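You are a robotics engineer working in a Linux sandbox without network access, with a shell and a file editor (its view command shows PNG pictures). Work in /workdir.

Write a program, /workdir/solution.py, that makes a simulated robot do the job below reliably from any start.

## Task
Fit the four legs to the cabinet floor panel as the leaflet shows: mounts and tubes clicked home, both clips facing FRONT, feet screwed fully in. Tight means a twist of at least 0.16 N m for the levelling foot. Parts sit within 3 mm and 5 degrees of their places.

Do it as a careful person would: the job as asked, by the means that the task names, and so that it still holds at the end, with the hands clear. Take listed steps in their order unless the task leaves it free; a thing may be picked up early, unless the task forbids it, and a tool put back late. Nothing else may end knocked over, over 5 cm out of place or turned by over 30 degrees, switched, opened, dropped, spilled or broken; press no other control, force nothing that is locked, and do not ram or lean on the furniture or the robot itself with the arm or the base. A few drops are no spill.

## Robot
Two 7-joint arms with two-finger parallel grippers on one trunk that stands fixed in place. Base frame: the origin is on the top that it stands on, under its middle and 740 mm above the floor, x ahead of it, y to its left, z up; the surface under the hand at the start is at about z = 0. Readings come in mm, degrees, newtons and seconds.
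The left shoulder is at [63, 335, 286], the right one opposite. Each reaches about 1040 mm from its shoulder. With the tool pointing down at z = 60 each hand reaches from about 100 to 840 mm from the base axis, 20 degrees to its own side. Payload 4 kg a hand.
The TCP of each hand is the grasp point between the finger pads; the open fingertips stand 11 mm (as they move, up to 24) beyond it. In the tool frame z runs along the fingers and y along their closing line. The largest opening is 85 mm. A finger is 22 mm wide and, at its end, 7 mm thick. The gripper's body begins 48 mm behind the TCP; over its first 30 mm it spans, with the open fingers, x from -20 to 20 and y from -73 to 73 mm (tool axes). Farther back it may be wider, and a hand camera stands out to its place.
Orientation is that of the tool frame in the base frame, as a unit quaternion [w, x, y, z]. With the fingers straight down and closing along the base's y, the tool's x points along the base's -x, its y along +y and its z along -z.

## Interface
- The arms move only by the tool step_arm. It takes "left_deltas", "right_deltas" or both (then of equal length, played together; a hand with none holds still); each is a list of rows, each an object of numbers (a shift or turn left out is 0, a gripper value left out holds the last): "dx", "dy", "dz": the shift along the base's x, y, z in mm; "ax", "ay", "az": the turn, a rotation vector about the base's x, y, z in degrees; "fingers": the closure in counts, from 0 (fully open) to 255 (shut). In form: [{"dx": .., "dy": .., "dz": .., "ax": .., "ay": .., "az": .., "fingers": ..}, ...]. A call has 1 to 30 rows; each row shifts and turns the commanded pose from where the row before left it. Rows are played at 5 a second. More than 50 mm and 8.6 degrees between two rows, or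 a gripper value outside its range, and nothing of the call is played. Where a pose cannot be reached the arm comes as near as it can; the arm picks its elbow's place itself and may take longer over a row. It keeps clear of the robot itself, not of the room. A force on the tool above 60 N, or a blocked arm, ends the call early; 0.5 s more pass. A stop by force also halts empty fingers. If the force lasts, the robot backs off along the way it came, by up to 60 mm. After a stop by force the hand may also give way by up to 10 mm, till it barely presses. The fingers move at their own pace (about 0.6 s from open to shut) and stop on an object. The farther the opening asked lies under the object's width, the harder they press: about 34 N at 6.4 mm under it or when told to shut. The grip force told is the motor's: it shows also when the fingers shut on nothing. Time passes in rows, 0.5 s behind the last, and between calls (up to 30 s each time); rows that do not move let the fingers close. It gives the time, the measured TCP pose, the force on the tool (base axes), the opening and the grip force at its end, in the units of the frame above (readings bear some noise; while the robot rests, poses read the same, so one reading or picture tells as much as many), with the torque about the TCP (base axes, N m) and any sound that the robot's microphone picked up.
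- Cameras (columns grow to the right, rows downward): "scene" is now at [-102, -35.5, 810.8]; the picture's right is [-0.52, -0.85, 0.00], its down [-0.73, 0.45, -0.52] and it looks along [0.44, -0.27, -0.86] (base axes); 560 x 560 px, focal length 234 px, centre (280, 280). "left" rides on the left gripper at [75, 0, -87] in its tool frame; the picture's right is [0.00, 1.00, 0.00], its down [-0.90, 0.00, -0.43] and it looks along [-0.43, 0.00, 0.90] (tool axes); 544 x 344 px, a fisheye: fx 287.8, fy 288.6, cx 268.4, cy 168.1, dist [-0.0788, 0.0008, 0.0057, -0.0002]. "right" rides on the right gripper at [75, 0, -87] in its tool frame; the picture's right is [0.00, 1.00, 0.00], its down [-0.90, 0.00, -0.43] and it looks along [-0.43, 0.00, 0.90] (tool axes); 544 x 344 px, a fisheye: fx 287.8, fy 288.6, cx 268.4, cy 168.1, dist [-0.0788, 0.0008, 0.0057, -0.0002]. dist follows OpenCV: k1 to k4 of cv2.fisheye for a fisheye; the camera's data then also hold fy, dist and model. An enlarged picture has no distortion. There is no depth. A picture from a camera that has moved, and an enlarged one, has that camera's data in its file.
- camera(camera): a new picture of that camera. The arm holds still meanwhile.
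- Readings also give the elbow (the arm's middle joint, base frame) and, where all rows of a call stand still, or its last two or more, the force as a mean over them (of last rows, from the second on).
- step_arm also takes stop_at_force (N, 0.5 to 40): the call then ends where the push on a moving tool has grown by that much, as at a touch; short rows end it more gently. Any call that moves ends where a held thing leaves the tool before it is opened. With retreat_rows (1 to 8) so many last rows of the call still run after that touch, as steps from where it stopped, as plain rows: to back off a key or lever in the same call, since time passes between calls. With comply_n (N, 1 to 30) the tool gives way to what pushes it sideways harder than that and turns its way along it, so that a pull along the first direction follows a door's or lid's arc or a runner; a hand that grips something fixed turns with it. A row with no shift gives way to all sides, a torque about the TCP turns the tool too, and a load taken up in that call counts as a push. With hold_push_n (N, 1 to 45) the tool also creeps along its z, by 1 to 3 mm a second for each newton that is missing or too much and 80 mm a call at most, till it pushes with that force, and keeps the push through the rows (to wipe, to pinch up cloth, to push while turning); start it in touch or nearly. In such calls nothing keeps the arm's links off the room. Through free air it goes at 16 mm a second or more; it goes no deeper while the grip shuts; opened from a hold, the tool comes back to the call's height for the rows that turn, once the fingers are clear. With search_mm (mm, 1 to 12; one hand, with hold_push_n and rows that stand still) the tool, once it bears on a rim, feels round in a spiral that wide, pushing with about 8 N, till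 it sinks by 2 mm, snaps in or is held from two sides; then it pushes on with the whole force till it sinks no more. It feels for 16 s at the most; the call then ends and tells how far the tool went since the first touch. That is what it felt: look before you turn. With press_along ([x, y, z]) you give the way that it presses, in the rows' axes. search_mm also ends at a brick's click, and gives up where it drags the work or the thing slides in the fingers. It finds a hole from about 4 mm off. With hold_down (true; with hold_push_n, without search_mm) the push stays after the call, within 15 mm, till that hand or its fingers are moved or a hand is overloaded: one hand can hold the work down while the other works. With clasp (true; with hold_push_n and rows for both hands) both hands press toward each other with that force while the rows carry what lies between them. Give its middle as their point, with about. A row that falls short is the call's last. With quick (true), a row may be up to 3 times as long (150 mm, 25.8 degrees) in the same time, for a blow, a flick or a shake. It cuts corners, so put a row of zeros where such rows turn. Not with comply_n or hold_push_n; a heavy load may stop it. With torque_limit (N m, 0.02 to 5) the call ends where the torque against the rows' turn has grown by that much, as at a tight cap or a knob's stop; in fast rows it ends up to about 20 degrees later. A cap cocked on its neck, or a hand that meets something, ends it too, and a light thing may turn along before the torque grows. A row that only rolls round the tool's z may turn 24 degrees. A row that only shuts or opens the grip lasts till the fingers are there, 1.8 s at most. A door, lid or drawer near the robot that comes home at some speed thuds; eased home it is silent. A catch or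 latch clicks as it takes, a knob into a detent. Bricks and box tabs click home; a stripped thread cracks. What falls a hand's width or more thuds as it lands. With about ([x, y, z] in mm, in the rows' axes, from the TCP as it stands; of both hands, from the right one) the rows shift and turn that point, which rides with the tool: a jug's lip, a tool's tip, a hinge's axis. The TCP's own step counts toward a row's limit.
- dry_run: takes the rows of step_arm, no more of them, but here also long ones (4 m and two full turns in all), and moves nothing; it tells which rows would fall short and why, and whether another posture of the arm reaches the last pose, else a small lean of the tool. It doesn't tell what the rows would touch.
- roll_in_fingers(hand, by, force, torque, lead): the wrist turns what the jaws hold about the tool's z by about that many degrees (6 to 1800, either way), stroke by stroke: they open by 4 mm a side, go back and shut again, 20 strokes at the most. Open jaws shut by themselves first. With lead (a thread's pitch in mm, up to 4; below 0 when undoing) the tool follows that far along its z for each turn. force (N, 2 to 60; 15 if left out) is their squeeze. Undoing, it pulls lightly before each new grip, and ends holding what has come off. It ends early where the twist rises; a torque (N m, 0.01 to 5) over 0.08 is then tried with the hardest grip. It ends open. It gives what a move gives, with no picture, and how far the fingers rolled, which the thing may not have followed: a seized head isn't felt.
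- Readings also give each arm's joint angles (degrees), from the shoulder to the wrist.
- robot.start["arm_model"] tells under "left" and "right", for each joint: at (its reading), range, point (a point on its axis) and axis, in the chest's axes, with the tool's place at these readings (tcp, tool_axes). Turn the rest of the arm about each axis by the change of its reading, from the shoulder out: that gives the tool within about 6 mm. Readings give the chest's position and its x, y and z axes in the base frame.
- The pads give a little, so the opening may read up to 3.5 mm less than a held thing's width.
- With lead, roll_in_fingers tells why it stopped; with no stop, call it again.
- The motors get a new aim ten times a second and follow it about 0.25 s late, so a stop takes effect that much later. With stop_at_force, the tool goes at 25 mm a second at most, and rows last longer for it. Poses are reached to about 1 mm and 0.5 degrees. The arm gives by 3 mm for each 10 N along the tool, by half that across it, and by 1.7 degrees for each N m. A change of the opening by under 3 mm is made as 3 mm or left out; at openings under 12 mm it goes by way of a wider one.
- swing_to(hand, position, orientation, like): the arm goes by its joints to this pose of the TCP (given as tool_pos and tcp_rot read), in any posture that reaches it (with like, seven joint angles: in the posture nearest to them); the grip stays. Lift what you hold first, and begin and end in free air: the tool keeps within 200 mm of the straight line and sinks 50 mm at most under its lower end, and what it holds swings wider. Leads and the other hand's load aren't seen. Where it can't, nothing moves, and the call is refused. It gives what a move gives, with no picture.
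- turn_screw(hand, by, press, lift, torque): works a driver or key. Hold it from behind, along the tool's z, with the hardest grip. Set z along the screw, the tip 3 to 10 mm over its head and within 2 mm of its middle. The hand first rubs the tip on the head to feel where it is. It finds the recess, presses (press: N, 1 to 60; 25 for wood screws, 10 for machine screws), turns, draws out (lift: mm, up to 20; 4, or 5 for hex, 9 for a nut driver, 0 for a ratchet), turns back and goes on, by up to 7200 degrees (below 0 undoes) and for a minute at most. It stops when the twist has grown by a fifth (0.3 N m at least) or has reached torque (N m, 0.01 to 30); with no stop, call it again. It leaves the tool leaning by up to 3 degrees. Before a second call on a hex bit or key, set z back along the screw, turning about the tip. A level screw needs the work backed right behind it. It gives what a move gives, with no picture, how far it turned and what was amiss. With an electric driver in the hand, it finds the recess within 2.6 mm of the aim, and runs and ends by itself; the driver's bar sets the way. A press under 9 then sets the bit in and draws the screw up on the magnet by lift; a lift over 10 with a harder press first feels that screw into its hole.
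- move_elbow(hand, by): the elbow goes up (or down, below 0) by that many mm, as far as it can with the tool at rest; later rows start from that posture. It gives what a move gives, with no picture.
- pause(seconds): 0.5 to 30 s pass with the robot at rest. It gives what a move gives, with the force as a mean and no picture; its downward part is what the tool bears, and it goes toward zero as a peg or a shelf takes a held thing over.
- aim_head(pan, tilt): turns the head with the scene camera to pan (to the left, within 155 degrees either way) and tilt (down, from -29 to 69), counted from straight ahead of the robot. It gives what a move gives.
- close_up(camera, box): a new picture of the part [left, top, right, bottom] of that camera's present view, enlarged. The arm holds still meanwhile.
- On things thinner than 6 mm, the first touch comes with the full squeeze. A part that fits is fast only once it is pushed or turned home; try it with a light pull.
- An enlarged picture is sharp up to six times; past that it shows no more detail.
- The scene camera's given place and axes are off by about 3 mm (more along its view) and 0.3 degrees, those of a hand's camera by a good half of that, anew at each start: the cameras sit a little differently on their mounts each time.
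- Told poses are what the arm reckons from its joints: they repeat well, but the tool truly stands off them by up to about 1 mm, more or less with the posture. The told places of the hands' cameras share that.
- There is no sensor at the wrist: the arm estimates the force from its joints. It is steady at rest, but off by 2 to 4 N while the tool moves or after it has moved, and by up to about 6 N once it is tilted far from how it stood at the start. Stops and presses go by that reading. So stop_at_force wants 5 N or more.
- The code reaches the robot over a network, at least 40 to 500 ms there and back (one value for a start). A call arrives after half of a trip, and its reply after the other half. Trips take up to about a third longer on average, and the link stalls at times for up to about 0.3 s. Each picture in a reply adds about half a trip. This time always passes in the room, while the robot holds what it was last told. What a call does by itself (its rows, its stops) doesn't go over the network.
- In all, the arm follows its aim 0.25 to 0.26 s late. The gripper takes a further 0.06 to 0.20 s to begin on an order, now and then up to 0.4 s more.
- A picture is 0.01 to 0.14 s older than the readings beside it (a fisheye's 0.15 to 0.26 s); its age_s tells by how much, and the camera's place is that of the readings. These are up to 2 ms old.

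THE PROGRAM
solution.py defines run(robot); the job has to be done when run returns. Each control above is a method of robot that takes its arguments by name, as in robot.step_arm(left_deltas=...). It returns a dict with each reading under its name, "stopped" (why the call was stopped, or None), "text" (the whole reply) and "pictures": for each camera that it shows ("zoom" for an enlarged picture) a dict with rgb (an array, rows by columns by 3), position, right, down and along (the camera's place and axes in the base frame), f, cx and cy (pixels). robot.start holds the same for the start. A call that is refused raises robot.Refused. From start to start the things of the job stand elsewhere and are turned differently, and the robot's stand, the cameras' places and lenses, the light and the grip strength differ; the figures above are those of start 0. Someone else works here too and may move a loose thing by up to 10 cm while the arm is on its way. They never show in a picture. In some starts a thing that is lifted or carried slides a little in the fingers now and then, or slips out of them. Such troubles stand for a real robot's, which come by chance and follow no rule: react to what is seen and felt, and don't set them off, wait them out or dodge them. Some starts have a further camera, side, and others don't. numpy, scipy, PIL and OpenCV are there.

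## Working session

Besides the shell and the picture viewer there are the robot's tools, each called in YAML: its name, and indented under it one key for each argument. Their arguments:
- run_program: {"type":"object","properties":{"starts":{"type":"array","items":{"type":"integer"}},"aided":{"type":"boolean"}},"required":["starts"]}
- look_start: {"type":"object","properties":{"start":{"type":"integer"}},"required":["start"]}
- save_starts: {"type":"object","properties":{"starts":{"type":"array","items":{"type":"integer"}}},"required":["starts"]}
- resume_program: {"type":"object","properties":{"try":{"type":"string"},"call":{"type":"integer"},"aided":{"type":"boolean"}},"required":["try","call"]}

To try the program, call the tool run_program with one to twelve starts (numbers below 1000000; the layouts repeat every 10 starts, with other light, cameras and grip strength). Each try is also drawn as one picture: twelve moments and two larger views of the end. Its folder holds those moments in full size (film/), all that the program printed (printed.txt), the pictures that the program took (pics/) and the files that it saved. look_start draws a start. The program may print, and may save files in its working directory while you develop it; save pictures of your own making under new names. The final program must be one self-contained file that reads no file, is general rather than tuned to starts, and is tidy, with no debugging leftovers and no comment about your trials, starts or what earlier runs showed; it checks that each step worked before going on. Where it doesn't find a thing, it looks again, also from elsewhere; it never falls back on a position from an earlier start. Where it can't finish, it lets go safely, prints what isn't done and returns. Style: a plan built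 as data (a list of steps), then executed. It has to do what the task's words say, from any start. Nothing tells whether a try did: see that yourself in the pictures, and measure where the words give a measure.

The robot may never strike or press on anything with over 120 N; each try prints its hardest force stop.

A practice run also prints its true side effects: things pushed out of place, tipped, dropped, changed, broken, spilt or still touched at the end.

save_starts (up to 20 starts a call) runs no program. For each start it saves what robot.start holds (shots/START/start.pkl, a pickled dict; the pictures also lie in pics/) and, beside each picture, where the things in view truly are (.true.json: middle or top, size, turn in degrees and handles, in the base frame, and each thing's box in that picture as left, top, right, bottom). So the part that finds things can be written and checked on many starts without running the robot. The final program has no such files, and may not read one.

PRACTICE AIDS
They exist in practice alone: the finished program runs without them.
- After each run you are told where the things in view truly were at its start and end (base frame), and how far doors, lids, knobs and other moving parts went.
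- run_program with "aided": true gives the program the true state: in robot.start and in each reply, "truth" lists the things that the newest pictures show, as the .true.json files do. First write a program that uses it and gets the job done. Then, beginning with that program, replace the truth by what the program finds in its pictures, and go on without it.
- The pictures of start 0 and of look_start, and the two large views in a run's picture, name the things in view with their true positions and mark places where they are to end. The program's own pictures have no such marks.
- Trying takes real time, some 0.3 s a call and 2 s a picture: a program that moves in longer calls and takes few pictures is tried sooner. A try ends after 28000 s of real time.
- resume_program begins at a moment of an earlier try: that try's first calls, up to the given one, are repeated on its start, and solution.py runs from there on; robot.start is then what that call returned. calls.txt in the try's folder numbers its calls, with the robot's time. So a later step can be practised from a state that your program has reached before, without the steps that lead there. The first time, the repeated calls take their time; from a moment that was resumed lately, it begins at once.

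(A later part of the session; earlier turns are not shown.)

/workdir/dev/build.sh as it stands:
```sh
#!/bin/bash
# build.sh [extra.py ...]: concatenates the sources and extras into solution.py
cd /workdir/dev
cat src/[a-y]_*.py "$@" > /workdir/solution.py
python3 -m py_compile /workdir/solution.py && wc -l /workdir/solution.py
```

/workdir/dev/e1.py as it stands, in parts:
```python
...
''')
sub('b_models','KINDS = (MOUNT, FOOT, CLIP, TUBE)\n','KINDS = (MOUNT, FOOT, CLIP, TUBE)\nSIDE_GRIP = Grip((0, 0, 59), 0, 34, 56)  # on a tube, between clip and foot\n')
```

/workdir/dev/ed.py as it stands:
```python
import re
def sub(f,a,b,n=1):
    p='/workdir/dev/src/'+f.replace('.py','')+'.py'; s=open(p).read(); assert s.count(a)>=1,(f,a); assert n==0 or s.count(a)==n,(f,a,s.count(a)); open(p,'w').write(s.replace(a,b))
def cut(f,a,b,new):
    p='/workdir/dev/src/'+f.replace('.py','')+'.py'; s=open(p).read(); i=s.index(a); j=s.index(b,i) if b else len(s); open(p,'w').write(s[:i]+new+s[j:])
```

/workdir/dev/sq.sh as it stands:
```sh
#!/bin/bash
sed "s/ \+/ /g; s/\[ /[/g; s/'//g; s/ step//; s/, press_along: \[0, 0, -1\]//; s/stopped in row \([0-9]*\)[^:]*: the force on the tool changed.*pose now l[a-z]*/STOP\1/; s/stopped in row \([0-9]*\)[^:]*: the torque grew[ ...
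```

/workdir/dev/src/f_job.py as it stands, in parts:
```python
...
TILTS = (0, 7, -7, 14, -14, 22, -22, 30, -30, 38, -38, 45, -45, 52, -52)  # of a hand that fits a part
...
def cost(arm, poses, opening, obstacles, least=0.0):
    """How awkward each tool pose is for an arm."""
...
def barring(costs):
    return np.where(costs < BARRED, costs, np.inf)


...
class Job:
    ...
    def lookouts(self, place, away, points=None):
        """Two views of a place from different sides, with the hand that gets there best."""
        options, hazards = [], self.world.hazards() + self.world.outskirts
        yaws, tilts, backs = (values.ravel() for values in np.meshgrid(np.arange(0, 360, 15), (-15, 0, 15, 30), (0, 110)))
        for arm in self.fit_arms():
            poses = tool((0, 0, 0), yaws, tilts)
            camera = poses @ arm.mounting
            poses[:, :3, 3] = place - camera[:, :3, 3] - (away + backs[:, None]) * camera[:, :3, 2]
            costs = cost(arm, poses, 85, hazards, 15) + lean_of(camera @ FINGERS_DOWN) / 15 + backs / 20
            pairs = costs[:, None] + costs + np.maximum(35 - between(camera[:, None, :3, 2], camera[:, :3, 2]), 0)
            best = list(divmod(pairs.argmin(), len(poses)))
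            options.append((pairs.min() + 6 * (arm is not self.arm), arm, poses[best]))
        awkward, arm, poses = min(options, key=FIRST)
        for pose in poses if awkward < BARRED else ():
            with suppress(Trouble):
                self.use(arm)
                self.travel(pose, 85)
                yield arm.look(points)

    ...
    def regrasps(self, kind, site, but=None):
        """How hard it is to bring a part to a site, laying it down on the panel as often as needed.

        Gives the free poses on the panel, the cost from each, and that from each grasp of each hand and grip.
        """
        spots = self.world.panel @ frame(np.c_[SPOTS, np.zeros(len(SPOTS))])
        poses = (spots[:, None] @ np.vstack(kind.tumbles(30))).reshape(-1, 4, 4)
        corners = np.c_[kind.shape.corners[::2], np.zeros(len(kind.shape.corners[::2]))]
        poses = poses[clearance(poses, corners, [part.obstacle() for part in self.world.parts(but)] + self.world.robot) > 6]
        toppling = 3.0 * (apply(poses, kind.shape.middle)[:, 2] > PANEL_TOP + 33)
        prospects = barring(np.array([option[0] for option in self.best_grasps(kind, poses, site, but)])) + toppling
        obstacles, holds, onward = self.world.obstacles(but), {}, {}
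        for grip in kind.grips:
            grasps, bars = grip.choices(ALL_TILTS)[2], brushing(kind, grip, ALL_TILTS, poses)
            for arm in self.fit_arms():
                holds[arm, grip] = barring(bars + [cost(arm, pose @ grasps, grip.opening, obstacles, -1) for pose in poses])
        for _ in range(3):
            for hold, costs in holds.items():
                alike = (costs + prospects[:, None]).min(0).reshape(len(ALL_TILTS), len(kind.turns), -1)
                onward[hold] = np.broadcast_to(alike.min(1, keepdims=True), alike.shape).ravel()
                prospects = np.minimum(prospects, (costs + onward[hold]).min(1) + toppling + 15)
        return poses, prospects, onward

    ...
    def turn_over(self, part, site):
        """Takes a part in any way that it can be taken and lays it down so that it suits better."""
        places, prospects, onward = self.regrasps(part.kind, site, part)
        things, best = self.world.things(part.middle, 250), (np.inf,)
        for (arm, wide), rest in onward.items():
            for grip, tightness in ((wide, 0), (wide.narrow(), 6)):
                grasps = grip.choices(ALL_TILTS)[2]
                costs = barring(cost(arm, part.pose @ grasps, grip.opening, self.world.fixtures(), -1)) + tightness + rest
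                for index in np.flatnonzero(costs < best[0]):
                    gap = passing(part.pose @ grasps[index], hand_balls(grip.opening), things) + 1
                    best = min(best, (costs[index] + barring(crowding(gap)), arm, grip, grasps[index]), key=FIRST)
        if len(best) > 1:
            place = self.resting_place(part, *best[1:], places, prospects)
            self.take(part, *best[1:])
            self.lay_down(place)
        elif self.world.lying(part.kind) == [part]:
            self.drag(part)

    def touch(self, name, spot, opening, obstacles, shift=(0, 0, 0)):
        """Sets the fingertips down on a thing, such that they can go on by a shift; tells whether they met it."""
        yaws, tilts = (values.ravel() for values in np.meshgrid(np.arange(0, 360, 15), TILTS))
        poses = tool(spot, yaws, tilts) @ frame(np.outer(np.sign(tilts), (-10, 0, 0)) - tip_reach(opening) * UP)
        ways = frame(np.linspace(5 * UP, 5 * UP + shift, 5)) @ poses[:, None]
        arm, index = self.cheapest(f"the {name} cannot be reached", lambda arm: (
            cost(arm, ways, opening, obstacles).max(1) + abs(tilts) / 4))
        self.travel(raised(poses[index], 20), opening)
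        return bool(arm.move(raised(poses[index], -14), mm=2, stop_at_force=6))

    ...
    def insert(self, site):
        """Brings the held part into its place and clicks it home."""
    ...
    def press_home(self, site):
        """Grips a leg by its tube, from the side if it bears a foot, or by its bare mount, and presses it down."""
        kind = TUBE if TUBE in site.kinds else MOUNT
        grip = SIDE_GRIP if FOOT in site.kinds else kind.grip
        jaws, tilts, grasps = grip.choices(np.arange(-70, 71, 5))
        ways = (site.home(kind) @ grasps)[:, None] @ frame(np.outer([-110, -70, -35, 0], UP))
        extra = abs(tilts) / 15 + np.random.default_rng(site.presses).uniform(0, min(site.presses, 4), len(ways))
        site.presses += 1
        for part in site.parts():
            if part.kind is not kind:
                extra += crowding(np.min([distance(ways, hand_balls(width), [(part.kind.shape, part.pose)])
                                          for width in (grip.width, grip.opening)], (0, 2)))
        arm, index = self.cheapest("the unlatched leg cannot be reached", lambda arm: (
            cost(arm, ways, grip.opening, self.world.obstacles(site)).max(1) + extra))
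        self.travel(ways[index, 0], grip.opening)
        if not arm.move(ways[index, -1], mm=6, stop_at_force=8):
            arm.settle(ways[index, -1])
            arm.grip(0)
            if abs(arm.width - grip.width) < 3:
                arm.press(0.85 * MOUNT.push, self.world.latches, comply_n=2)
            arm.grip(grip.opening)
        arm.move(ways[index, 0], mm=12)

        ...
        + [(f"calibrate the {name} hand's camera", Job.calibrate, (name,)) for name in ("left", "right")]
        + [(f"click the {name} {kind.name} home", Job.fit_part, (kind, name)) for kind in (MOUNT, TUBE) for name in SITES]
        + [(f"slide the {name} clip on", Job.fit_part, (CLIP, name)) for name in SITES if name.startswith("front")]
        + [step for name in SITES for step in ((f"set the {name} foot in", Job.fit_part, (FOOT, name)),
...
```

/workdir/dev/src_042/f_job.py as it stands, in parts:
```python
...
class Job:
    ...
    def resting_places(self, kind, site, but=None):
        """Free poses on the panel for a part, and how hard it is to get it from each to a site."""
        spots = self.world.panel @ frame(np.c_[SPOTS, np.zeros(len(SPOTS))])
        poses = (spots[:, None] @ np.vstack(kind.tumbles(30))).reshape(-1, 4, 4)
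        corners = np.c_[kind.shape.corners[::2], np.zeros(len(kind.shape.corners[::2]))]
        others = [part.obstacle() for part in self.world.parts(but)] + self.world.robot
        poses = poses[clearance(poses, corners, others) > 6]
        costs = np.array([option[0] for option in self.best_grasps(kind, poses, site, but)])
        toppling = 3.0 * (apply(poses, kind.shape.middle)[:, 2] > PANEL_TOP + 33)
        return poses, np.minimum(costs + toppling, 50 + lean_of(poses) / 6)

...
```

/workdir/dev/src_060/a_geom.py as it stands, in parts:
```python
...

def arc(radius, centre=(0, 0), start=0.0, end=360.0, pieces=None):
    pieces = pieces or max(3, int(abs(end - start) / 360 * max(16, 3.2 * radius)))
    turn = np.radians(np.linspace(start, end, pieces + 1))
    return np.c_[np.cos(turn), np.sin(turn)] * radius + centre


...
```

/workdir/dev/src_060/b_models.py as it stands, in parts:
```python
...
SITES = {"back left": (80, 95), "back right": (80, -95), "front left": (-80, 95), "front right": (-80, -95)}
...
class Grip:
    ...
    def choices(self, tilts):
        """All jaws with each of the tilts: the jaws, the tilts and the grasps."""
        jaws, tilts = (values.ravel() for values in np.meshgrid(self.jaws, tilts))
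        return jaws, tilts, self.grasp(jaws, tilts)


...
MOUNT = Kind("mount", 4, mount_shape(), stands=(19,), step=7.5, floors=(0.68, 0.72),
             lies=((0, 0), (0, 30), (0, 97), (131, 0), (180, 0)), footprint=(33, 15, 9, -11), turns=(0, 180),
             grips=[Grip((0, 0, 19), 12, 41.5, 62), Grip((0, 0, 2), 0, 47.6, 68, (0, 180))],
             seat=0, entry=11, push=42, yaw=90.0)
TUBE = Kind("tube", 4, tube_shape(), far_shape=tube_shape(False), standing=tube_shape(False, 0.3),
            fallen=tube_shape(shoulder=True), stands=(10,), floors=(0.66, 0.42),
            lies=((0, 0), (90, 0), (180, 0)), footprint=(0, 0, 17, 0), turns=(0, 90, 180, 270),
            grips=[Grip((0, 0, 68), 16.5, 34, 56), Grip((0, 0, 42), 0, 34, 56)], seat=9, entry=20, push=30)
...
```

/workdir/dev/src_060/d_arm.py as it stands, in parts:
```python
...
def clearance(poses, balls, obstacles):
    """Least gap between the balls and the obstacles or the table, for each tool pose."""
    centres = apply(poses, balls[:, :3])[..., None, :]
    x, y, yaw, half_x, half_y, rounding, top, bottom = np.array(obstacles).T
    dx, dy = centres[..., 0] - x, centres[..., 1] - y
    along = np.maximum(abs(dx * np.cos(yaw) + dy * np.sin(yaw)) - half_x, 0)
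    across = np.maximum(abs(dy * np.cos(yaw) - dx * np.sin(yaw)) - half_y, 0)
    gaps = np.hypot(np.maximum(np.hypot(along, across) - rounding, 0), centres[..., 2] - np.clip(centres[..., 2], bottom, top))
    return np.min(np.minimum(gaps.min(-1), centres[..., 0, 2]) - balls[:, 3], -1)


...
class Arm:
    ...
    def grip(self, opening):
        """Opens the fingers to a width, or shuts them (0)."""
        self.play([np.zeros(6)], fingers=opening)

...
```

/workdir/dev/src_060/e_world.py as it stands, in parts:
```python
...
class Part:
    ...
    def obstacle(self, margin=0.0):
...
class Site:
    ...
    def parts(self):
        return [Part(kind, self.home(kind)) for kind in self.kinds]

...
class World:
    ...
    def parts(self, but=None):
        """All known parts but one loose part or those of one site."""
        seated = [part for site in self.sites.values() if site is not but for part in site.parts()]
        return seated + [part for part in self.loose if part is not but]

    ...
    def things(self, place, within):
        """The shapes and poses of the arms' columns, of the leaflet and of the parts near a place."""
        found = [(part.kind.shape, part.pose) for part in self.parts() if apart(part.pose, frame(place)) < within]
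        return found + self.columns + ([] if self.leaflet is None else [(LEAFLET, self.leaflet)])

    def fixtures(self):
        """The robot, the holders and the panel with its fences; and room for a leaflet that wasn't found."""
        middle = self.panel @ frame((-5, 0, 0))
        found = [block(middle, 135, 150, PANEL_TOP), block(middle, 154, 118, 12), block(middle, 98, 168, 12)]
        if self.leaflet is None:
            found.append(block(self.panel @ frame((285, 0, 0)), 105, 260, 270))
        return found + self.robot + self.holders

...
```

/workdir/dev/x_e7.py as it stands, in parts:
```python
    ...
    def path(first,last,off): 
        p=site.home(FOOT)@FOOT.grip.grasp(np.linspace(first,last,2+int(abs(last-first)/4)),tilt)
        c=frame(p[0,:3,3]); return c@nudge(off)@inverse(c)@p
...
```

```bash
cd /workdir/dev; cat > /tmp/e.py <<'E'
import sys; sys.path.insert(0,'/workdir/dev')
from ed import *
sub('d_arm','''    gaps = np.hypot(np.maximum(np.hypot(along, across) - rounding, 0), centres[..., 2] - np.clip(centres[..., 2], bottom, top))
''','''    over = centres[..., 2] - np.clip(centres[..., 2], bottom, top)
    gaps = np.hypot(np.maximum(np.hypot(along, across) - rounding, 0), over)
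''')
sub('a_geom','''def arc(radius''','''def combinations(*values):
    """Arrays that run through all combinations of the values."""
    return [array.ravel() for array in np.meshgrid(*values)]


def arc(radius''')
sub('f_job','''(values.ravel() for values in np.meshgrid(np.arange(0, 360, 15), (-15, 0, 15, 30), (0, 110)))''','''combinations(np.arange(0, 360, 15), (-15, 0, 15, 30), (0, 110))''')
sub('f_job','''(values.ravel() for values in np.meshgrid(np.arange(0, 360, 15), TILTS))''','''combinations(np.arange(0, 360, 15), TILTS)''')
sub('b_models','''(values.ravel() for values in np.meshgrid(self.jaws, tilts))''','''combinations(self.jaws, tilts)''')
sub('f_job','''        poses = poses[clearance(poses, corners, [part.obstacle() for part in self.world.parts(but)] + self.world.robot) > 6]
''','''        others = [part.obstacle() for part in self.world.parts(but)] + self.world.robot
        poses = poses[clearance(poses, corners, others) > 6]
''')
sub('f_job','''                holds[arm, grip] = barring(bars + [cost(arm, pose @ grasps, grip.opening, obstacles, -1) for pose in poses])
''','''                costs = [cost(arm, pose @ grasps, grip.opening, obstacles, -1) for pose in poses]
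                holds[arm, grip] = barring(bars + costs)
''')
sub('f_job','''        things, best = self.world.things(part.middle, 250), (np.inf,)
''','''        things, fixtures, best = self.world.things(part.middle, 250), self.world.fixtures(), (np.inf,)
''')
sub('f_job','grip.opening, self.world.fixtures(), -1)) + tightness','grip.opening, fixtures, -1)) + tightness')
sub('f_job','''        + [(f"click the {name} {kind.name} home", Job.fit_part, (kind, name)) for kind in (MOUNT, TUBE) for name in SITES]
''','''        + [(f"click the {name} mount home", Job.fit_part, (MOUNT, name)) for name in SITES]
        + [(f"click the {name} tube home", Job.fit_part, (TUBE, name)) for name in SITES]
''')
sub('f_job','''        jaws, tilts, grasps = grip.choices(np.arange(-70, 71, 5))''','''        _, tilts, grasps = grip.choices(np.arange(-70, 71, 5))''')
E
python3 /tmp/e.py; ./build.sh x_log.py; awk 'length>120{print FILENAME":"FNR}' src/*.py
```

```text
2077 /workdir/solution.py
```

run_program:
  starts: [30,31,32,33,34,35,36,37,38,39]

```text
start 30: the program ran to its end; ended at 2102 s after 1010 calls; force stops 0; side effects: none; picture: runs/061_start30/film.png
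truly, at the start (base frame, mm): toe kick clip middle [449.0, -88.0, 14.0], turned -73.0 degrees; toe kick clip middle [540.0, -42.0, 14.0], turned -130.0 degrees; leg mount middle [299.0, -49.0, 28.0], turned 25.0 degrees; leg tube middle [439.0, -572.0, 55.0], turned -91.0 degrees; levelling foot middle [570.0, -625.0, 22.0], turned -86.0 degrees; leg mount middle [266.0, 24.0, 28.0], turned 25.0 degrees; leg tube middle [359.0, -570.0, 55.0], turned -91.0 degrees; levelling foot middle [20.0, -577.0, 22.0], turned 55.0 degrees; leg mount middle [195.0, -96.0, 28.0], turned 25.0 degrees; leg tube middle [279.0, -568.0, 55.0], turned -91.0 degrees; levelling foot middle [278.0, -648.0, 30.0], turned -91.0 degrees; leg mount middle [162.0, -24.0, 28.0], turned 25.0 degrees; leg tube middle [199.0, -567.0, 55.0], turned -91.0 degrees; levelling foot middle [108.0, -489.0, 22.0], turned -23.0 degrees; drilled board middle [231.0, -36.0, 10.0], turned -65.0 degrees; drilled block middle [318.0, -609.0, 15.0], turned -91.0 degrees
truly, at the end (base frame, mm): toe kick clip middle [242.0, -426.0, 62.0], turned -91.0 degrees; toe kick clip middle [242.0, -236.0, 62.0], turned -88.0 degrees; leg mount middle [247.0, -426.0, 28.0], turned -90.0 degrees; leg tube middle [406.0, -426.0, 73.0], turned -92.0 degrees; levelling foot middle [407.0, -236.0, 119.0], turned -42.0 degrees; leg mount middle [406.0, -426.0, 28.0], turned -90.0 degrees; leg tube middle [407.0, -236.0, 73.0], turned -2.0 degrees; levelling foot middle [246.0, -236.0, 118.0], turned 174.0 degrees; leg mount middle [246.0, -236.0, 28.0], turned 90.0 degrees; leg tube middle [246.0, -236.0, 73.0], turned -1.0 degrees; levelling foot middle [406.0, -426.0, 119.0], turned -48.0 degrees; leg mount middle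 [407.0, -236.0, 28.0], turned -90.0 degrees; leg tube middle [247.0, -426.0, 73.0], turned -92.0 degrees; levelling foot middle [247.0, -426.0, 119.0], turned 19.0 degrees; leaflet middle [603.0, 553.0, 133.0], turned -90.0 degrees; drilled block middle [318.0, -609.0, 15.0], turned -91.0 degrees
slide the front left clip on: the clip did not go home
slide the front right clip on: the clip was not where it had been seen
set the front right foot in: the clip had to be turned to FRONT
All four legs are fitted.
sim 2102 real 1313 calls 1010 sssssssspsps

start 31: the program ran to its end; ended at 1858 s after 984 calls; force stops 0; side effects: none; picture: runs/061_start31/film.png
truly, at the start (base frame, mm): toe kick clip middle [443.0, 50.0, 14.0], turned -88.0 degrees; toe kick clip middle [567.0, 95.0, 14.0], turned -99.0 degrees; leg mount middle [338.0, 97.0, 28.0], turned 32.0 degrees; leg tube middle [479.0, -389.0, 55.0], turned -85.0 degrees; levelling foot middle [568.0, -456.0, 22.0], turned 107.0 degrees; leg mount middle [296.0, 165.0, 28.0], turned 32.0 degrees; leg tube middle [399.0, -397.0, 55.0], turned -85.0 degrees; levelling foot middle [407.0, -476.0, 30.0], turned -85.0 degrees; leg mount middle [241.0, 37.0, 28.0], turned 32.0 degrees; leg tube middle [320.0, -404.0, 55.0], turned -85.0 degrees; levelling foot middle [327.0, -484.0, 30.0], turned -85.0 degrees; leg mount middle [199.0, 106.0, 28.0], turned 32.0 degrees; leg tube middle [240.0, -412.0, 55.0], turned -85.0 degrees; levelling foot middle [124.0, -470.0, 22.0], turned 44.0 degrees; leaflet middle [654.0, -180.0, 133.0], turned -90.0 degrees; drilled block middle [363.0, -440.0, 15.0], turned -85.0 degrees
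truly, at the end (base frame, mm): toe kick clip middle [291.0, -84.0, 62.0], turned -90.0 degrees; toe kick clip middle [292.0, -274.0, 62.0], turned -89.0 degrees; leg mount middle [297.0, -274.0, 28.0], turned 90.0 degrees; leg tube middle [457.0, -274.0, 73.0], turned -92.0 degrees; levelling foot middle [457.0, -274.0, 119.0], turned 121.0 degrees; leg mount middle [297.0, -84.0, 28.0], turned -90.0 degrees; leg tube middle [297.0, -84.0, 73.0], turned -2.0 degrees; levelling foot middle [297.0, -84.0, 119.0], turned -12.0 degrees; leg mount middle [457.0, -84.0, 28.0], turned -90.0 degrees; leg tube middle [457.0, -84.0, 73.0], turned -2.0 degrees; levelling foot middle [457.0, -84.0, 119.0], turned -20.0 degrees; leg mount middle [457.0, -274.0, 28.0], turned -90.0 degrees; leg tube middle [297.0, -274.0, 73.0], turned -2.0 degrees; levelling foot middle [297.0, -274.0, 119.0], turned 119.0 degrees; beaded slat middle [245.0, 388.0, 15.0], turned -89.0 degrees; beaded slat middle [315.0, 386.0, 15.0], turned -91.0 degrees
set the back left foot in: the foot was not where it had been seen
All four legs are fitted.
sim 1858 real 1170 calls 984 ssssssss

start 32: the program ran to its end; ended at 2230 s after 1005 calls; force stops 0; side effects: none; picture: runs/061_start32/film.png
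truly, at the start (base frame, mm): toe kick clip middle [474.0, 140.0, 14.0], turned -79.0 degrees; toe kick clip middle [538.0, 237.0, 14.0], turned -77.0 degrees; leg mount middle [376.0, 174.0, 28.0], turned -2.0 degrees; leg tube middle [456.0, -325.0, 55.0], turned -96.0 degrees; levelling foot middle [589.0, -361.0, 22.0], turned 108.0 degrees; leg mount middle [379.0, 253.0, 28.0], turned -2.0 degrees; leg tube middle [377.0, -316.0, 55.0], turned -96.0 degrees; levelling foot middle [368.0, -396.0, 30.0], turned -96.0 degrees; leg mount middle [262.0, 178.0, 28.0], turned -2.0 degrees; leg tube middle [297.0, -308.0, 55.0], turned -96.0 degrees; levelling foot middle [289.0, -388.0, 30.0], turned -96.0 degrees; leg mount middle [265.0, 258.0, 28.0], turned -2.0 degrees; leg tube middle [218.0, -300.0, 55.0], turned -96.0 degrees; levelling foot middle [209.0, -379.0, 30.0], turned -96.0 degrees; leaflet middle [642.0, -34.0, 133.0], turned -91.0 degrees; cabinet floor panel middle [370.0, -80.0, 10.0], turned -90.0 degrees
truly, at the end (base frame, mm): toe kick clip middle [291.0, 16.0, 62.0], turned -90.0 degrees; toe kick clip middle [291.0, -175.0, 62.0], turned -90.0 degrees; leg mount middle [296.0, -174.0, 28.0], turned -91.0 degrees; leg tube middle [456.0, -175.0, 73.0], turned -92.0 degrees; levelling foot middle [297.0, 16.0, 119.0], turned 165.0 degrees; leg mount middle [456.0, -175.0, 28.0], turned -91.0 degrees; leg tube middle [297.0, 16.0, 73.0], turned -2.0 degrees; levelling foot middle [456.0, 16.0, 119.0], turned -39.0 degrees; leg mount middle [297.0, 16.0, 28.0], turned -90.0 degrees; leg tube middle [296.0, -174.0, 73.0], turned -93.0 degrees; levelling foot middle [296.0, -174.0, 119.0], turned -54.0 degrees; leg mount middle [456.0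, 16.0, 28.0], turned -90.0 degrees; leg tube middle [456.0, 16.0, 73.0], turned -92.0 degrees; levelling foot middle [456.0, -175.0, 118.0], turned -68.0 degrees; beaded slat middle [245.0, 488.0, 15.0], turned -89.0 degrees; beaded slat middle [315.0, 486.0, 15.0], turned -91.0 degrees
set the back left foot in: the foot was not where it had been seen
All four legs are fitted.
sim 2230 real 1409 calls 1005 ssssssss

start 33: the program ran to its end; ended at 2144 s after 988 calls; force stops 0; side effects: none; picture: runs/061_start33/film.png
truly, at the start (base frame, mm): toe kick clip middle [368.0, 25.0, 14.0], turned -92.0 degrees; toe kick clip middle [479.0, 79.0, 14.0], turned -83.0 degrees; leg mount middle [260.0, 24.0, 28.0], turned 14.0 degrees; leg tube middle [439.0, -442.0, 55.0], turned -88.0 degrees; levelling foot middle [118.0, -430.0, 22.0], turned 83.0 degrees; leg mount middle [240.0, 101.0, 28.0], turned 14.0 degrees; leg tube middle [359.0, -445.0, 55.0], turned -88.0 degrees; levelling foot middle [571.0, -542.0, 22.0], turned 175.0 degrees; leg mount middle [149.0, -4.0, 28.0], turned 14.0 degrees; leg tube middle [279.0, -448.0, 55.0], turned -88.0 degrees; levelling foot middle [99.0, -525.0, 22.0], turned 123.0 degrees; leg mount middle [129.0, 73.0, 28.0], turned 14.0 degrees; leg tube middle [199.0, -451.0, 55.0], turned -88.0 degrees; levelling foot middle [425.0, -565.0, 22.0], turned -26.0 degrees; leaflet middle [604.0, -230.0, 133.0], turned -90.0 degrees; drilled block middle [320.0, -486.0, 15.0], turned -88.0 degrees
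truly, at the end (base frame, mm): toe kick clip middle [241.0, -325.0, 62.0], turned -89.0 degrees; toe kick clip middle [241.0, -134.0, 62.0], turned -89.0 degrees; leg mount middle [406.0, -135.0, 28.0], turned -91.0 degrees; leg tube middle [406.0, -325.0, 73.0], turned -92.0 degrees; levelling foot middle [246.0, -325.0, 119.0], turned 142.0 degrees; leg mount middle [406.0, -325.0, 28.0], turned -90.0 degrees; leg tube middle [406.0, -135.0, 73.0], turned -92.0 degrees; levelling foot middle [406.0, -325.0, 119.0], turned -156.0 degrees; leg mount middle [246.0, -325.0, 28.0], turned 90.0 degrees; leg tube middle [246.0, -135.0, 73.0], turned -1.0 degrees; levelling foot middle [246.0, -135.0, 119.0], turned -118.0 degrees; leg mount middle [246.0, -135.0, 28.0], turned 90.0 degrees; leg tube middle [246.0, -325.0, 73.0], turned -2.0 degrees; levelling foot middle [406.0, -135.0, 119.0], turned 32.0 degrees; beaded slat middle [265.0, 336.0, 15.0], turned -91.0 degrees; beaded slat middle [335.0, 338.0, 15.0], turned -89.0 degrees
All four legs are fitted.
sim 2144 real 1303 calls 988 ssssssss

start 34: the program ran to its end; ended at 1794 s after 987 calls; force stops 0; side effects: none; picture: runs/061_start34/film.png
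truly, at the start (base frame, mm): toe kick clip middle [382.0, -143.0, 14.0], turned -96.0 degrees; toe kick clip middle [482.0, -86.0, 14.0], turned -99.0 degrees; leg mount middle [288.0, -128.0, 28.0], turned 4.0 degrees; leg tube middle [409.0, -622.0, 55.0], turned -93.0 degrees; levelling foot middle [404.0, -701.0, 30.0], turned -93.0 degrees; leg mount middle [282.0, -49.0, 28.0], turned 4.0 degrees; leg tube middle [329.0, -617.0, 55.0], turned -93.0 degrees; levelling foot middle [-1.0, -607.0, 22.0], turned 75.0 degrees; leg mount middle [174.0, -136.0, 28.0], turned 4.0 degrees; leg tube middle [249.0, -613.0, 55.0], turned -93.0 degrees; levelling foot middle [91.0, -638.0, 22.0], turned -178.0 degrees; leg mount middle [168.0, -57.0, 28.0], turned 4.0 degrees; leg tube middle [169.0, -608.0, 55.0], turned -93.0 degrees; levelling foot middle [18.0, -439.0, 22.0], turned -1.0 degrees; leaflet middle [554.0, -380.0, 133.0], turned -90.0 degrees; drilled board middle [228.0, -93.0, 10.0], turned -86.0 degrees
truly, at the end (base frame, mm): toe kick clip middle [192.0, -286.0, 62.0], turned -89.0 degrees; toe kick clip middle [191.0, -475.0, 62.0], turned -90.0 degrees; leg mount middle [196.0, -285.0, 28.0], turned 90.0 degrees; leg tube middle [197.0, -475.0, 73.0], turned -2.0 degrees; levelling foot middle [356.0, -285.0, 119.0], turned -34.0 degrees; leg mount middle [357.0, -475.0, 28.0], turned -90.0 degrees; leg tube middle [356.0, -285.0, 73.0], turned -2.0 degrees; levelling foot middle [197.0, -475.0, 118.0], turned 148.0 degrees; leg mount middle [197.0, -475.0, 28.0], turned -91.0 degrees; leg tube middle [357.0, -475.0, 73.0], turned -92.0 degrees; levelling foot middle [357.0, -475.0, 119.0], turned -120.0 degrees; leg mount middle [356.0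, -285.0, 28.0], turned -90.0 degrees; leg tube middle [196.0, -285.0, 73.0], turned 89.0 degrees; levelling foot middle [196.0, -285.0, 118.0], turned 134.0 degrees; leaflet middle [554.0, 503.0, 133.0], turned -90.0 degrees; drilled block middle [287.0, -655.0, 15.0], turned -93.0 degrees
click the back right tube home: the tube did not go home
All four legs are fitted.
sim 1794 real 1158 calls 987 sssssssspsps

start 35: the program ran to its end; ended at 2039 s after 1049 calls; force stops 0; side effects: none; picture: runs/061_start35/film.png
truly, at the start (base frame, mm): toe kick clip middle [456.0, 72.0, 14.0], turned -113.0 degrees; toe kick clip middle [383.0, 143.0, 14.0], turned -86.0 degrees; leg mount middle [229.0, 88.0, 28.0], turned 1.0 degrees; leg tube middle [454.0, -359.0, 55.0], turned -91.0 degrees; levelling foot middle [575.0, -414.0, 22.0], turned 121.0 degrees; leg mount middle [228.0, 168.0, 28.0], turned 1.0 degrees; leg tube middle [374.0, -358.0, 55.0], turned -91.0 degrees; levelling foot middle [373.0, -480.0, 22.0], turned -106.0 degrees; leg mount middle [115.0, 87.0, 28.0], turned 1.0 degrees; leg tube middle [294.0, -356.0, 55.0], turned -91.0 degrees; levelling foot middle [138.0, -186.0, 22.0], turned 87.0 degrees; leg mount middle [114.0, 167.0, 28.0], turned 1.0 degrees; leg tube middle [214.0, -355.0, 55.0], turned -91.0 degrees; levelling foot middle [74.0, -455.0, 22.0], turned 129.0 degrees; leaflet middle [604.0, -130.0, 133.0], turned -90.0 degrees; cabinet floor panel middle [320.0, -130.0, 10.0], turned -90.0 degrees
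truly, at the end (base frame, mm): toe kick clip middle [242.0, -34.0, 62.0], turned -89.0 degrees; toe kick clip middle [242.0, -225.0, 62.0], turned -89.0 degrees; leg mount middle [406.0, -224.0, 28.0], turned -90.0 degrees; leg tube middle [406.0, -34.0, 73.0], turned -92.0 degrees; levelling foot middle [246.0, -34.0, 119.0], turned 177.0 degrees; leg mount middle [246.0, -34.0, 28.0], turned -90.0 degrees; leg tube middle [406.0, -224.0, 73.0], turned -92.0 degrees; levelling foot middle [406.0, -34.0, 119.0], turned -48.0 degrees; leg mount middle [406.0, -34.0, 28.0], turned 90.0 degrees; leg tube middle [247.0, -225.0, 73.0], turned -2.0 degrees; levelling foot middle [247.0, -225.0, 118.0], turned 85.0 degrees; leg mount middle [247.0, -225.0, 28.0], turned 90.0 degrees; leg tube middle [246.0, -34.0, 73.0], turned -91.0 degrees; levelling foot middle [406.0, -224.0, 118.0], turned -81.0 degrees; beaded slat middle [265.0, 436.0, 15.0], turned -91.0 degrees; beaded slat middle [335.0, 438.0, 15.0], turned -89.0 degrees
All four legs are fitted.
sim 2039 real 1281 calls 1049 ssssssss

start 36: the program ran to its end; ended at 1706 s after 944 calls; force stops 0; side effects: none; picture: runs/061_start36/film.png
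truly, at the start (base frame, mm): toe kick clip middle [469.0, 60.0, 14.0], turned -80.0 degrees; toe kick clip middle [498.0, 155.0, 14.0], turned -118.0 degrees; leg mount middle [357.0, 103.0, 28.0], turned 19.0 degrees; leg tube middle [495.0, -390.0, 55.0], turned -88.0 degrees; levelling foot middle [548.0, -471.0, 22.0], turned 100.0 degrees; leg mount middle [331.0, 178.0, 28.0], turned 19.0 degrees; leg tube middle [415.0, -393.0, 55.0], turned -88.0 degrees; levelling foot middle [418.0, -473.0, 30.0], turned -88.0 degrees; leg mount middle [249.0, 65.0, 28.0], turned 19.0 degrees; leg tube middle [335.0, -396.0, 55.0], turned -88.0 degrees; levelling foot middle [338.0, -476.0, 30.0], turned -88.0 degrees; leg mount middle [223.0, 141.0, 28.0], turned 19.0 degrees; leg tube middle [255.0, -399.0, 55.0], turned -88.0 degrees; levelling foot middle [77.0, -453.0, 22.0], turned 134.0 degrees; drilled board middle [290.0, 122.0, 10.0], turned -71.0 degrees; cabinet floor panel middle [370.0, -180.0, 10.0], turned -90.0 degrees
truly, at the end (base frame, mm): toe kick clip middle [292.0, -84.0, 62.0], turned -89.0 degrees; toe kick clip middle [292.0, -274.0, 62.0], turned -89.0 degrees; leg mount middle [297.0, -274.0, 28.0], turned -90.0 degrees; leg tube middle [457.0, -274.0, 73.0], turned -92.0 degrees; levelling foot middle [457.0, -84.0, 119.0], turned 143.0 degrees; leg mount middle [457.0, -274.0, 28.0], turned -90.0 degrees; leg tube middle [297.0, -84.0, 73.0], turned -2.0 degrees; levelling foot middle [457.0, -274.0, 119.0], turned -60.0 degrees; leg mount middle [297.0, -84.0, 28.0], turned -90.0 degrees; leg tube middle [457.0, -84.0, 73.0], turned -2.0 degrees; levelling foot middle [297.0, -84.0, 119.0], turned -16.0 degrees; leg mount middle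 [457.0, -84.0, 28.0], turned -90.0 degrees; leg tube middle [297.0, -274.0, 73.0], turned -92.0 degrees; levelling foot middle [297.0, -274.0, 119.0], turned -122.0 degrees; beaded slat middle [245.0, 388.0, 15.0], turned -89.0 degrees; beaded slat middle [315.0, 386.0, 15.0], turned -91.0 degrees
All four legs are fitted.
sim 1706 real 1062 calls 944 ssssssss

start 37: the program ran to its end; ended at 1813 s after 987 calls; force stops 0; side effects: none; picture: runs/061_start37/film.png
truly, at the start (base frame, mm): toe kick clip middle [452.0, -99.0, 14.0], turned -72.0 degrees; toe kick clip middle [459.0, -4.0, 14.0], turned -116.0 degrees; leg mount middle [345.0, -85.0, 28.0], turned 2.0 degrees; leg tube middle [449.0, -555.0, 55.0], turned -93.0 degrees; levelling foot middle [556.0, -594.0, 22.0], turned -124.0 degrees; leg mount middle [342.0, -5.0, 28.0], turned 2.0 degrees; leg tube middle [369.0, -551.0, 55.0], turned -93.0 degrees; levelling foot middle [58.0, -569.0, 22.0], turned -65.0 degrees; leg mount middle [231.0, -90.0, 28.0], turned 2.0 degrees; leg tube middle [289.0, -547.0, 55.0], turned -93.0 degrees; levelling foot middle [119.0, -655.0, 22.0], turned -158.0 degrees; leg mount middle [228.0, -10.0, 28.0], turned 2.0 degrees; leg tube middle [209.0, -543.0, 55.0], turned -93.0 degrees; levelling foot middle [79.0, -463.0, 22.0], turned 180.0 degrees; drilled block middle [327.0, -589.0, 15.0], turned -93.0 degrees; leaflet middle [597.0, -315.0, 133.0], turned -89.0 degrees
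truly, at the end (base frame, mm): toe kick clip middle [242.0, -236.0, 62.0], turned -90.0 degrees; toe kick clip middle [242.0, -425.0, 62.0], turned -89.0 degrees; leg mount middle [406.0, -426.0, 28.0], turned -90.0 degrees; leg tube middle [406.0, -426.0, 73.0], turned -92.0 degrees; levelling foot middle [406.0, -236.0, 119.0], turned -81.0 degrees; leg mount middle [406.0, -236.0, 28.0], turned -90.0 degrees; leg tube middle [246.0, -236.0, 73.0], turned -91.0 degrees; levelling foot middle [246.0, -426.0, 119.0], turned -5.0 degrees; leg mount middle [246.0, -236.0, 28.0], turned 90.0 degrees; leg tube middle [406.0, -236.0, 73.0], turned -2.0 degrees; levelling foot middle [406.0, -426.0, 119.0], turned -102.0 degrees; leg mount middle [246.0, -426.0, 28.0], turned -90.0 degrees; leg tube middle [246.0, -426.0, 73.0], turned -91.0 degrees; levelling foot middle [246.0, -236.0, 119.0], turned -77.0 degrees; leaflet middle [604.0, 553.0, 133.0], turned -90.0 degrees; drilled block middle [327.0, -589.0, 15.0], turned -93.0 degrees
slide the front left clip on: the clip did not go home
All four legs are fitted.
sim 1812 real 1115 calls 987 ssssssss

start 38: the program ran to its end; ended at 2107 s after 993 calls; force stops 0; side effects: none; picture: runs/061_start38/film.png
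truly, at the start (base frame, mm): toe kick clip middle [433.0, 50.0, 14.0], turned -98.0 degrees; toe kick clip middle [592.0, 126.0, 14.0], turned -73.0 degrees; leg mount middle [312.0, 75.0, 28.0], turned 4.0 degrees; leg tube middle [490.0, -402.0, 55.0], turned -90.0 degrees; levelling foot middle [580.0, -506.0, 22.0], turned 127.0 degrees; leg mount middle [306.0, 155.0, 28.0], turned 4.0 degrees; leg tube middle [410.0, -402.0, 55.0], turned -90.0 degrees; levelling foot middle [410.0, -482.0, 30.0], turned -90.0 degrees; leg mount middle [198.0, 67.0, 28.0], turned 4.0 degrees; leg tube middle [330.0, -402.0, 55.0], turned -90.0 degrees; levelling foot middle [330.0, -482.0, 30.0], turned -90.0 degrees; leg mount middle [192.0, 147.0, 28.0], turned 4.0 degrees; leg tube middle [250.0, -401.0, 55.0], turned -90.0 degrees; levelling foot middle [168.0, -418.0, 22.0], turned -164.0 degrees; leaflet middle [654.0, -180.0, 133.0], turned -90.0 degrees; drilled block middle [370.0, -442.0, 15.0], turned -90.0 degrees
truly, at the end (base frame, mm): toe kick clip middle [292.0, -84.0, 62.0], turned -89.0 degrees; toe kick clip middle [292.0, -274.0, 62.0], turned -90.0 degrees; leg mount middle [296.0, -274.0, 28.0], turned -90.0 degrees; leg tube middle [296.0, -84.0, 73.0], turned -2.0 degrees; levelling foot middle [296.0, -84.0, 119.0], turned -175.0 degrees; leg mount middle [456.0, -274.0, 28.0], turned -90.0 degrees; leg tube middle [456.0, -84.0, 73.0], turned -92.0 degrees; levelling foot middle [456.0, -274.0, 119.0], turned -57.0 degrees; leg mount middle [456.0, -84.0, 28.0], turned -90.0 degrees; leg tube middle [456.0, -274.0, 73.0], turned -92.0 degrees; levelling foot middle [456.0, -84.0, 119.0], turned -31.0 degrees; leg mount middle [296.0, -84.0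, 28.0], turned -90.0 degrees; leg tube middle [296.0, -274.0, 73.0], turned -2.0 degrees; levelling foot middle [296.0, -274.0, 119.0], turned -122.0 degrees; beaded slat middle [245.0, 388.0, 15.0], turned -89.0 degrees; beaded slat middle [315.0, 386.0, 15.0], turned -91.0 degrees
All four legs are fitted.
sim 2107 real 1250 calls 993 ssssssss

start 39: the program ran to its end; ended at 2097 s after 1049 calls; force stops 0; side effects: none; picture: runs/061_start39/film.png
truly, at the start (base frame, mm): toe kick clip middle [398.0, -269.0, 14.0], turned -96.0 degrees; toe kick clip middle [464.0, -186.0, 14.0], turned -77.0 degrees; leg mount middle [238.0, -237.0, 28.0], turned -6.0 degrees; leg tube middle [390.0, -702.0, 55.0], turned -90.0 degrees; levelling foot middle [495.0, -775.0, 22.0], turned -43.0 degrees; leg mount middle [246.0, -157.0, 28.0], turned -6.0 degrees; leg tube middle [310.0, -702.0, 55.0], turned -90.0 degrees; levelling foot middle [71.0, -468.0, 22.0], turned -124.0 degrees; leg mount middle [125.0, -225.0, 28.0], turned -6.0 degrees; leg tube middle [230.0, -702.0, 55.0], turned -90.0 degrees; levelling foot middle [-3.0, -640.0, 22.0], turned -100.0 degrees; leg mount middle [133.0, -146.0, 28.0], turned -6.0 degrees; leg tube middle [150.0, -702.0, 55.0], turned -90.0 degrees; levelling foot middle [31.0, -772.0, 22.0], turned 102.0 degrees; cup hinge middle [431.0, 38.0, 42.0], turned -93.0 degrees; beaded slat middle [355.0, 86.0, 15.0], turned -91.0 degrees
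truly, at the end (base frame, mm): toe kick clip middle [191.0, -575.0, 62.0], turned -90.0 degrees; toe kick clip middle [192.0, -385.0, 62.0], turned -89.0 degrees; leg mount middle [356.0, -575.0, 28.0], turned -91.0 degrees; leg tube middle [356.0, -575.0, 73.0], turned -92.0 degrees; levelling foot middle [356.0, -575.0, 118.0], turned -45.0 degrees; leg mount middle [357.0, -385.0, 28.0], turned -90.0 degrees; leg tube middle [357.0, -385.0, 73.0], turned -2.0 degrees; levelling foot middle [197.0, -385.0, 119.0], turned 17.0 degrees; leg mount middle [197.0, -385.0, 28.0], turned -90.0 degrees; leg tube middle [196.0, -575.0, 73.0], turned -2.0 degrees; levelling foot middle [196.0, -575.0, 118.0], turned -76.0 degrees; leg mount middle [196.0, -575.0, 28.0], turned -90.0 degrees; leg tube middle [197.0, -385.0, 73.0], turned -1.0 degrees; levelling foot middle [357.0, -385.0, 119.0], turned -169.0 degrees; leaflet middle [554.0, 403.0, 133.0], turned -90.0 degrees; drilled block middle [270.0, -742.0, 15.0], turned -90.0 degrees
click the front right mount home: the mount slipped out of the fingers
slide the front right clip on: the clip did not go home
set the front left foot in: the fingers missed the foot
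set the front left foot in: the foot could not be gripped for fitting as it lay
set the front right foot in: the foot was not where it had been seen
All four legs are fitted.
sim 2097 real 1332 calls 1049 ssstsssss
```

```bash
cd /workdir; for d in runs/061_start*; do echo -n "$d: "; grep -E "tighten True" $d/log.txt | awk '{printf "%s ", $NF}'; echo -n " false stops: "; grep -c "run_in False" $d/log.txt; grep -E "heard: pop" $d/log.txt | dev/sq.sh 170; done; cat runs/061_start39/printed.txt | head -20; ls runs/061_start39 | head -30
```

```text
runs/061_start30: 1085 1085 1085 1085  false stops: 0
 472.0 #212 l 28 {stop_at_f: 15} [246.9 -236.9 119.8 1.5 -0.9 -0.5] F [-0.1 1.4 -3.2] T [-0.26, -0.14, -0.06] w 42.5 31 J 67 48 -8 68 7 63 -78 stopped in row 14 (left han
1145.8 #549 r 1 [404.3 -424.1 150.4 25.2 0.1 0. ] F [0.1 -0.5 -0.5] T [0.27, -0.19, -0.14] w 51.5 16 J -18 19 -4 116 2 44 38 heard: pop 
runs/061_start31: 1082 1084 1082 1083  false stops: 1
runs/061_start32: 1085 1085 1085 1085  false stops: 0
runs/061_start33: 1085 1081 1082 1082  false stops: 1
runs/061_start34: 1084 1083 1082 1084  false stops: 0
 920.9 #489 r 8 {hold_push: 8, torque_li: 0.4} [357.9 -474. 155.2 -24.5 -0.1 0.1] F [-2.9 -0.3 6. ] T [-0.01, -0.03, 0.01] w 51.7 20 J -18 15 9 120 -3 43 5 heard: pop 
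1685.9 #943 r 8 {hold_push: 8, torque_li: 0.4} [198.4 -475.5 148.2 -25. -0.2 0.3] F [-3.4 -0.3 8.4] T [0.14, -0.3, 0.04] w 51.7 19 J -25 0 22 141 -1 37 23 heard: pop 
runs/061_start35: 1086 1082 1085 1085  false stops: 2
runs/061_start36: 1083 1084 1084 1085  false stops: 0
runs/061_start37: 1083 1085 1084 1082  false stops: 0
runs/061_start38: 1084 1082 1084 1084  false stops: 2
runs/061_start39: 1083 1082 1092 1084  false stops: 0
click the front right mount home: the mount slipped out of the fingers
slide the front right clip on: the clip did not go home
set the front left foot in: the fingers missed the foot
set the front left foot in: the foot could not be gripped for fitting as it lay
set the front right foot in: the foot was not where it had been seen
All four legs are fitted.
sim 2097 real 1332 calls 1049 ssstsssss
calls.txt
f108_842.pkl
f635_762.pkl
f862_535.pkl
film
film.png
l112.pkl
l633.pkl
l639.pkl
l662.pkl
l866.pkl
log.txt
o043_sight.jpg
o048_sight_load.jpg
o050_sight_load.jpg
o051_sight.jpg
o060_sight.jpg
o065_sight_load.jpg
o067_sight_load.jpg
o068_sight.jpg
o080_sight.jpg
o086_sight_load.jpg
o088_sight_load.jpg
o089_sight.jpg
o098_sight.jpg
o103_sight_load.jpg
o115_sight.jpg
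o120_sight_load.jpg
o122_sight_load.jpg
o123_sight.jpg
```

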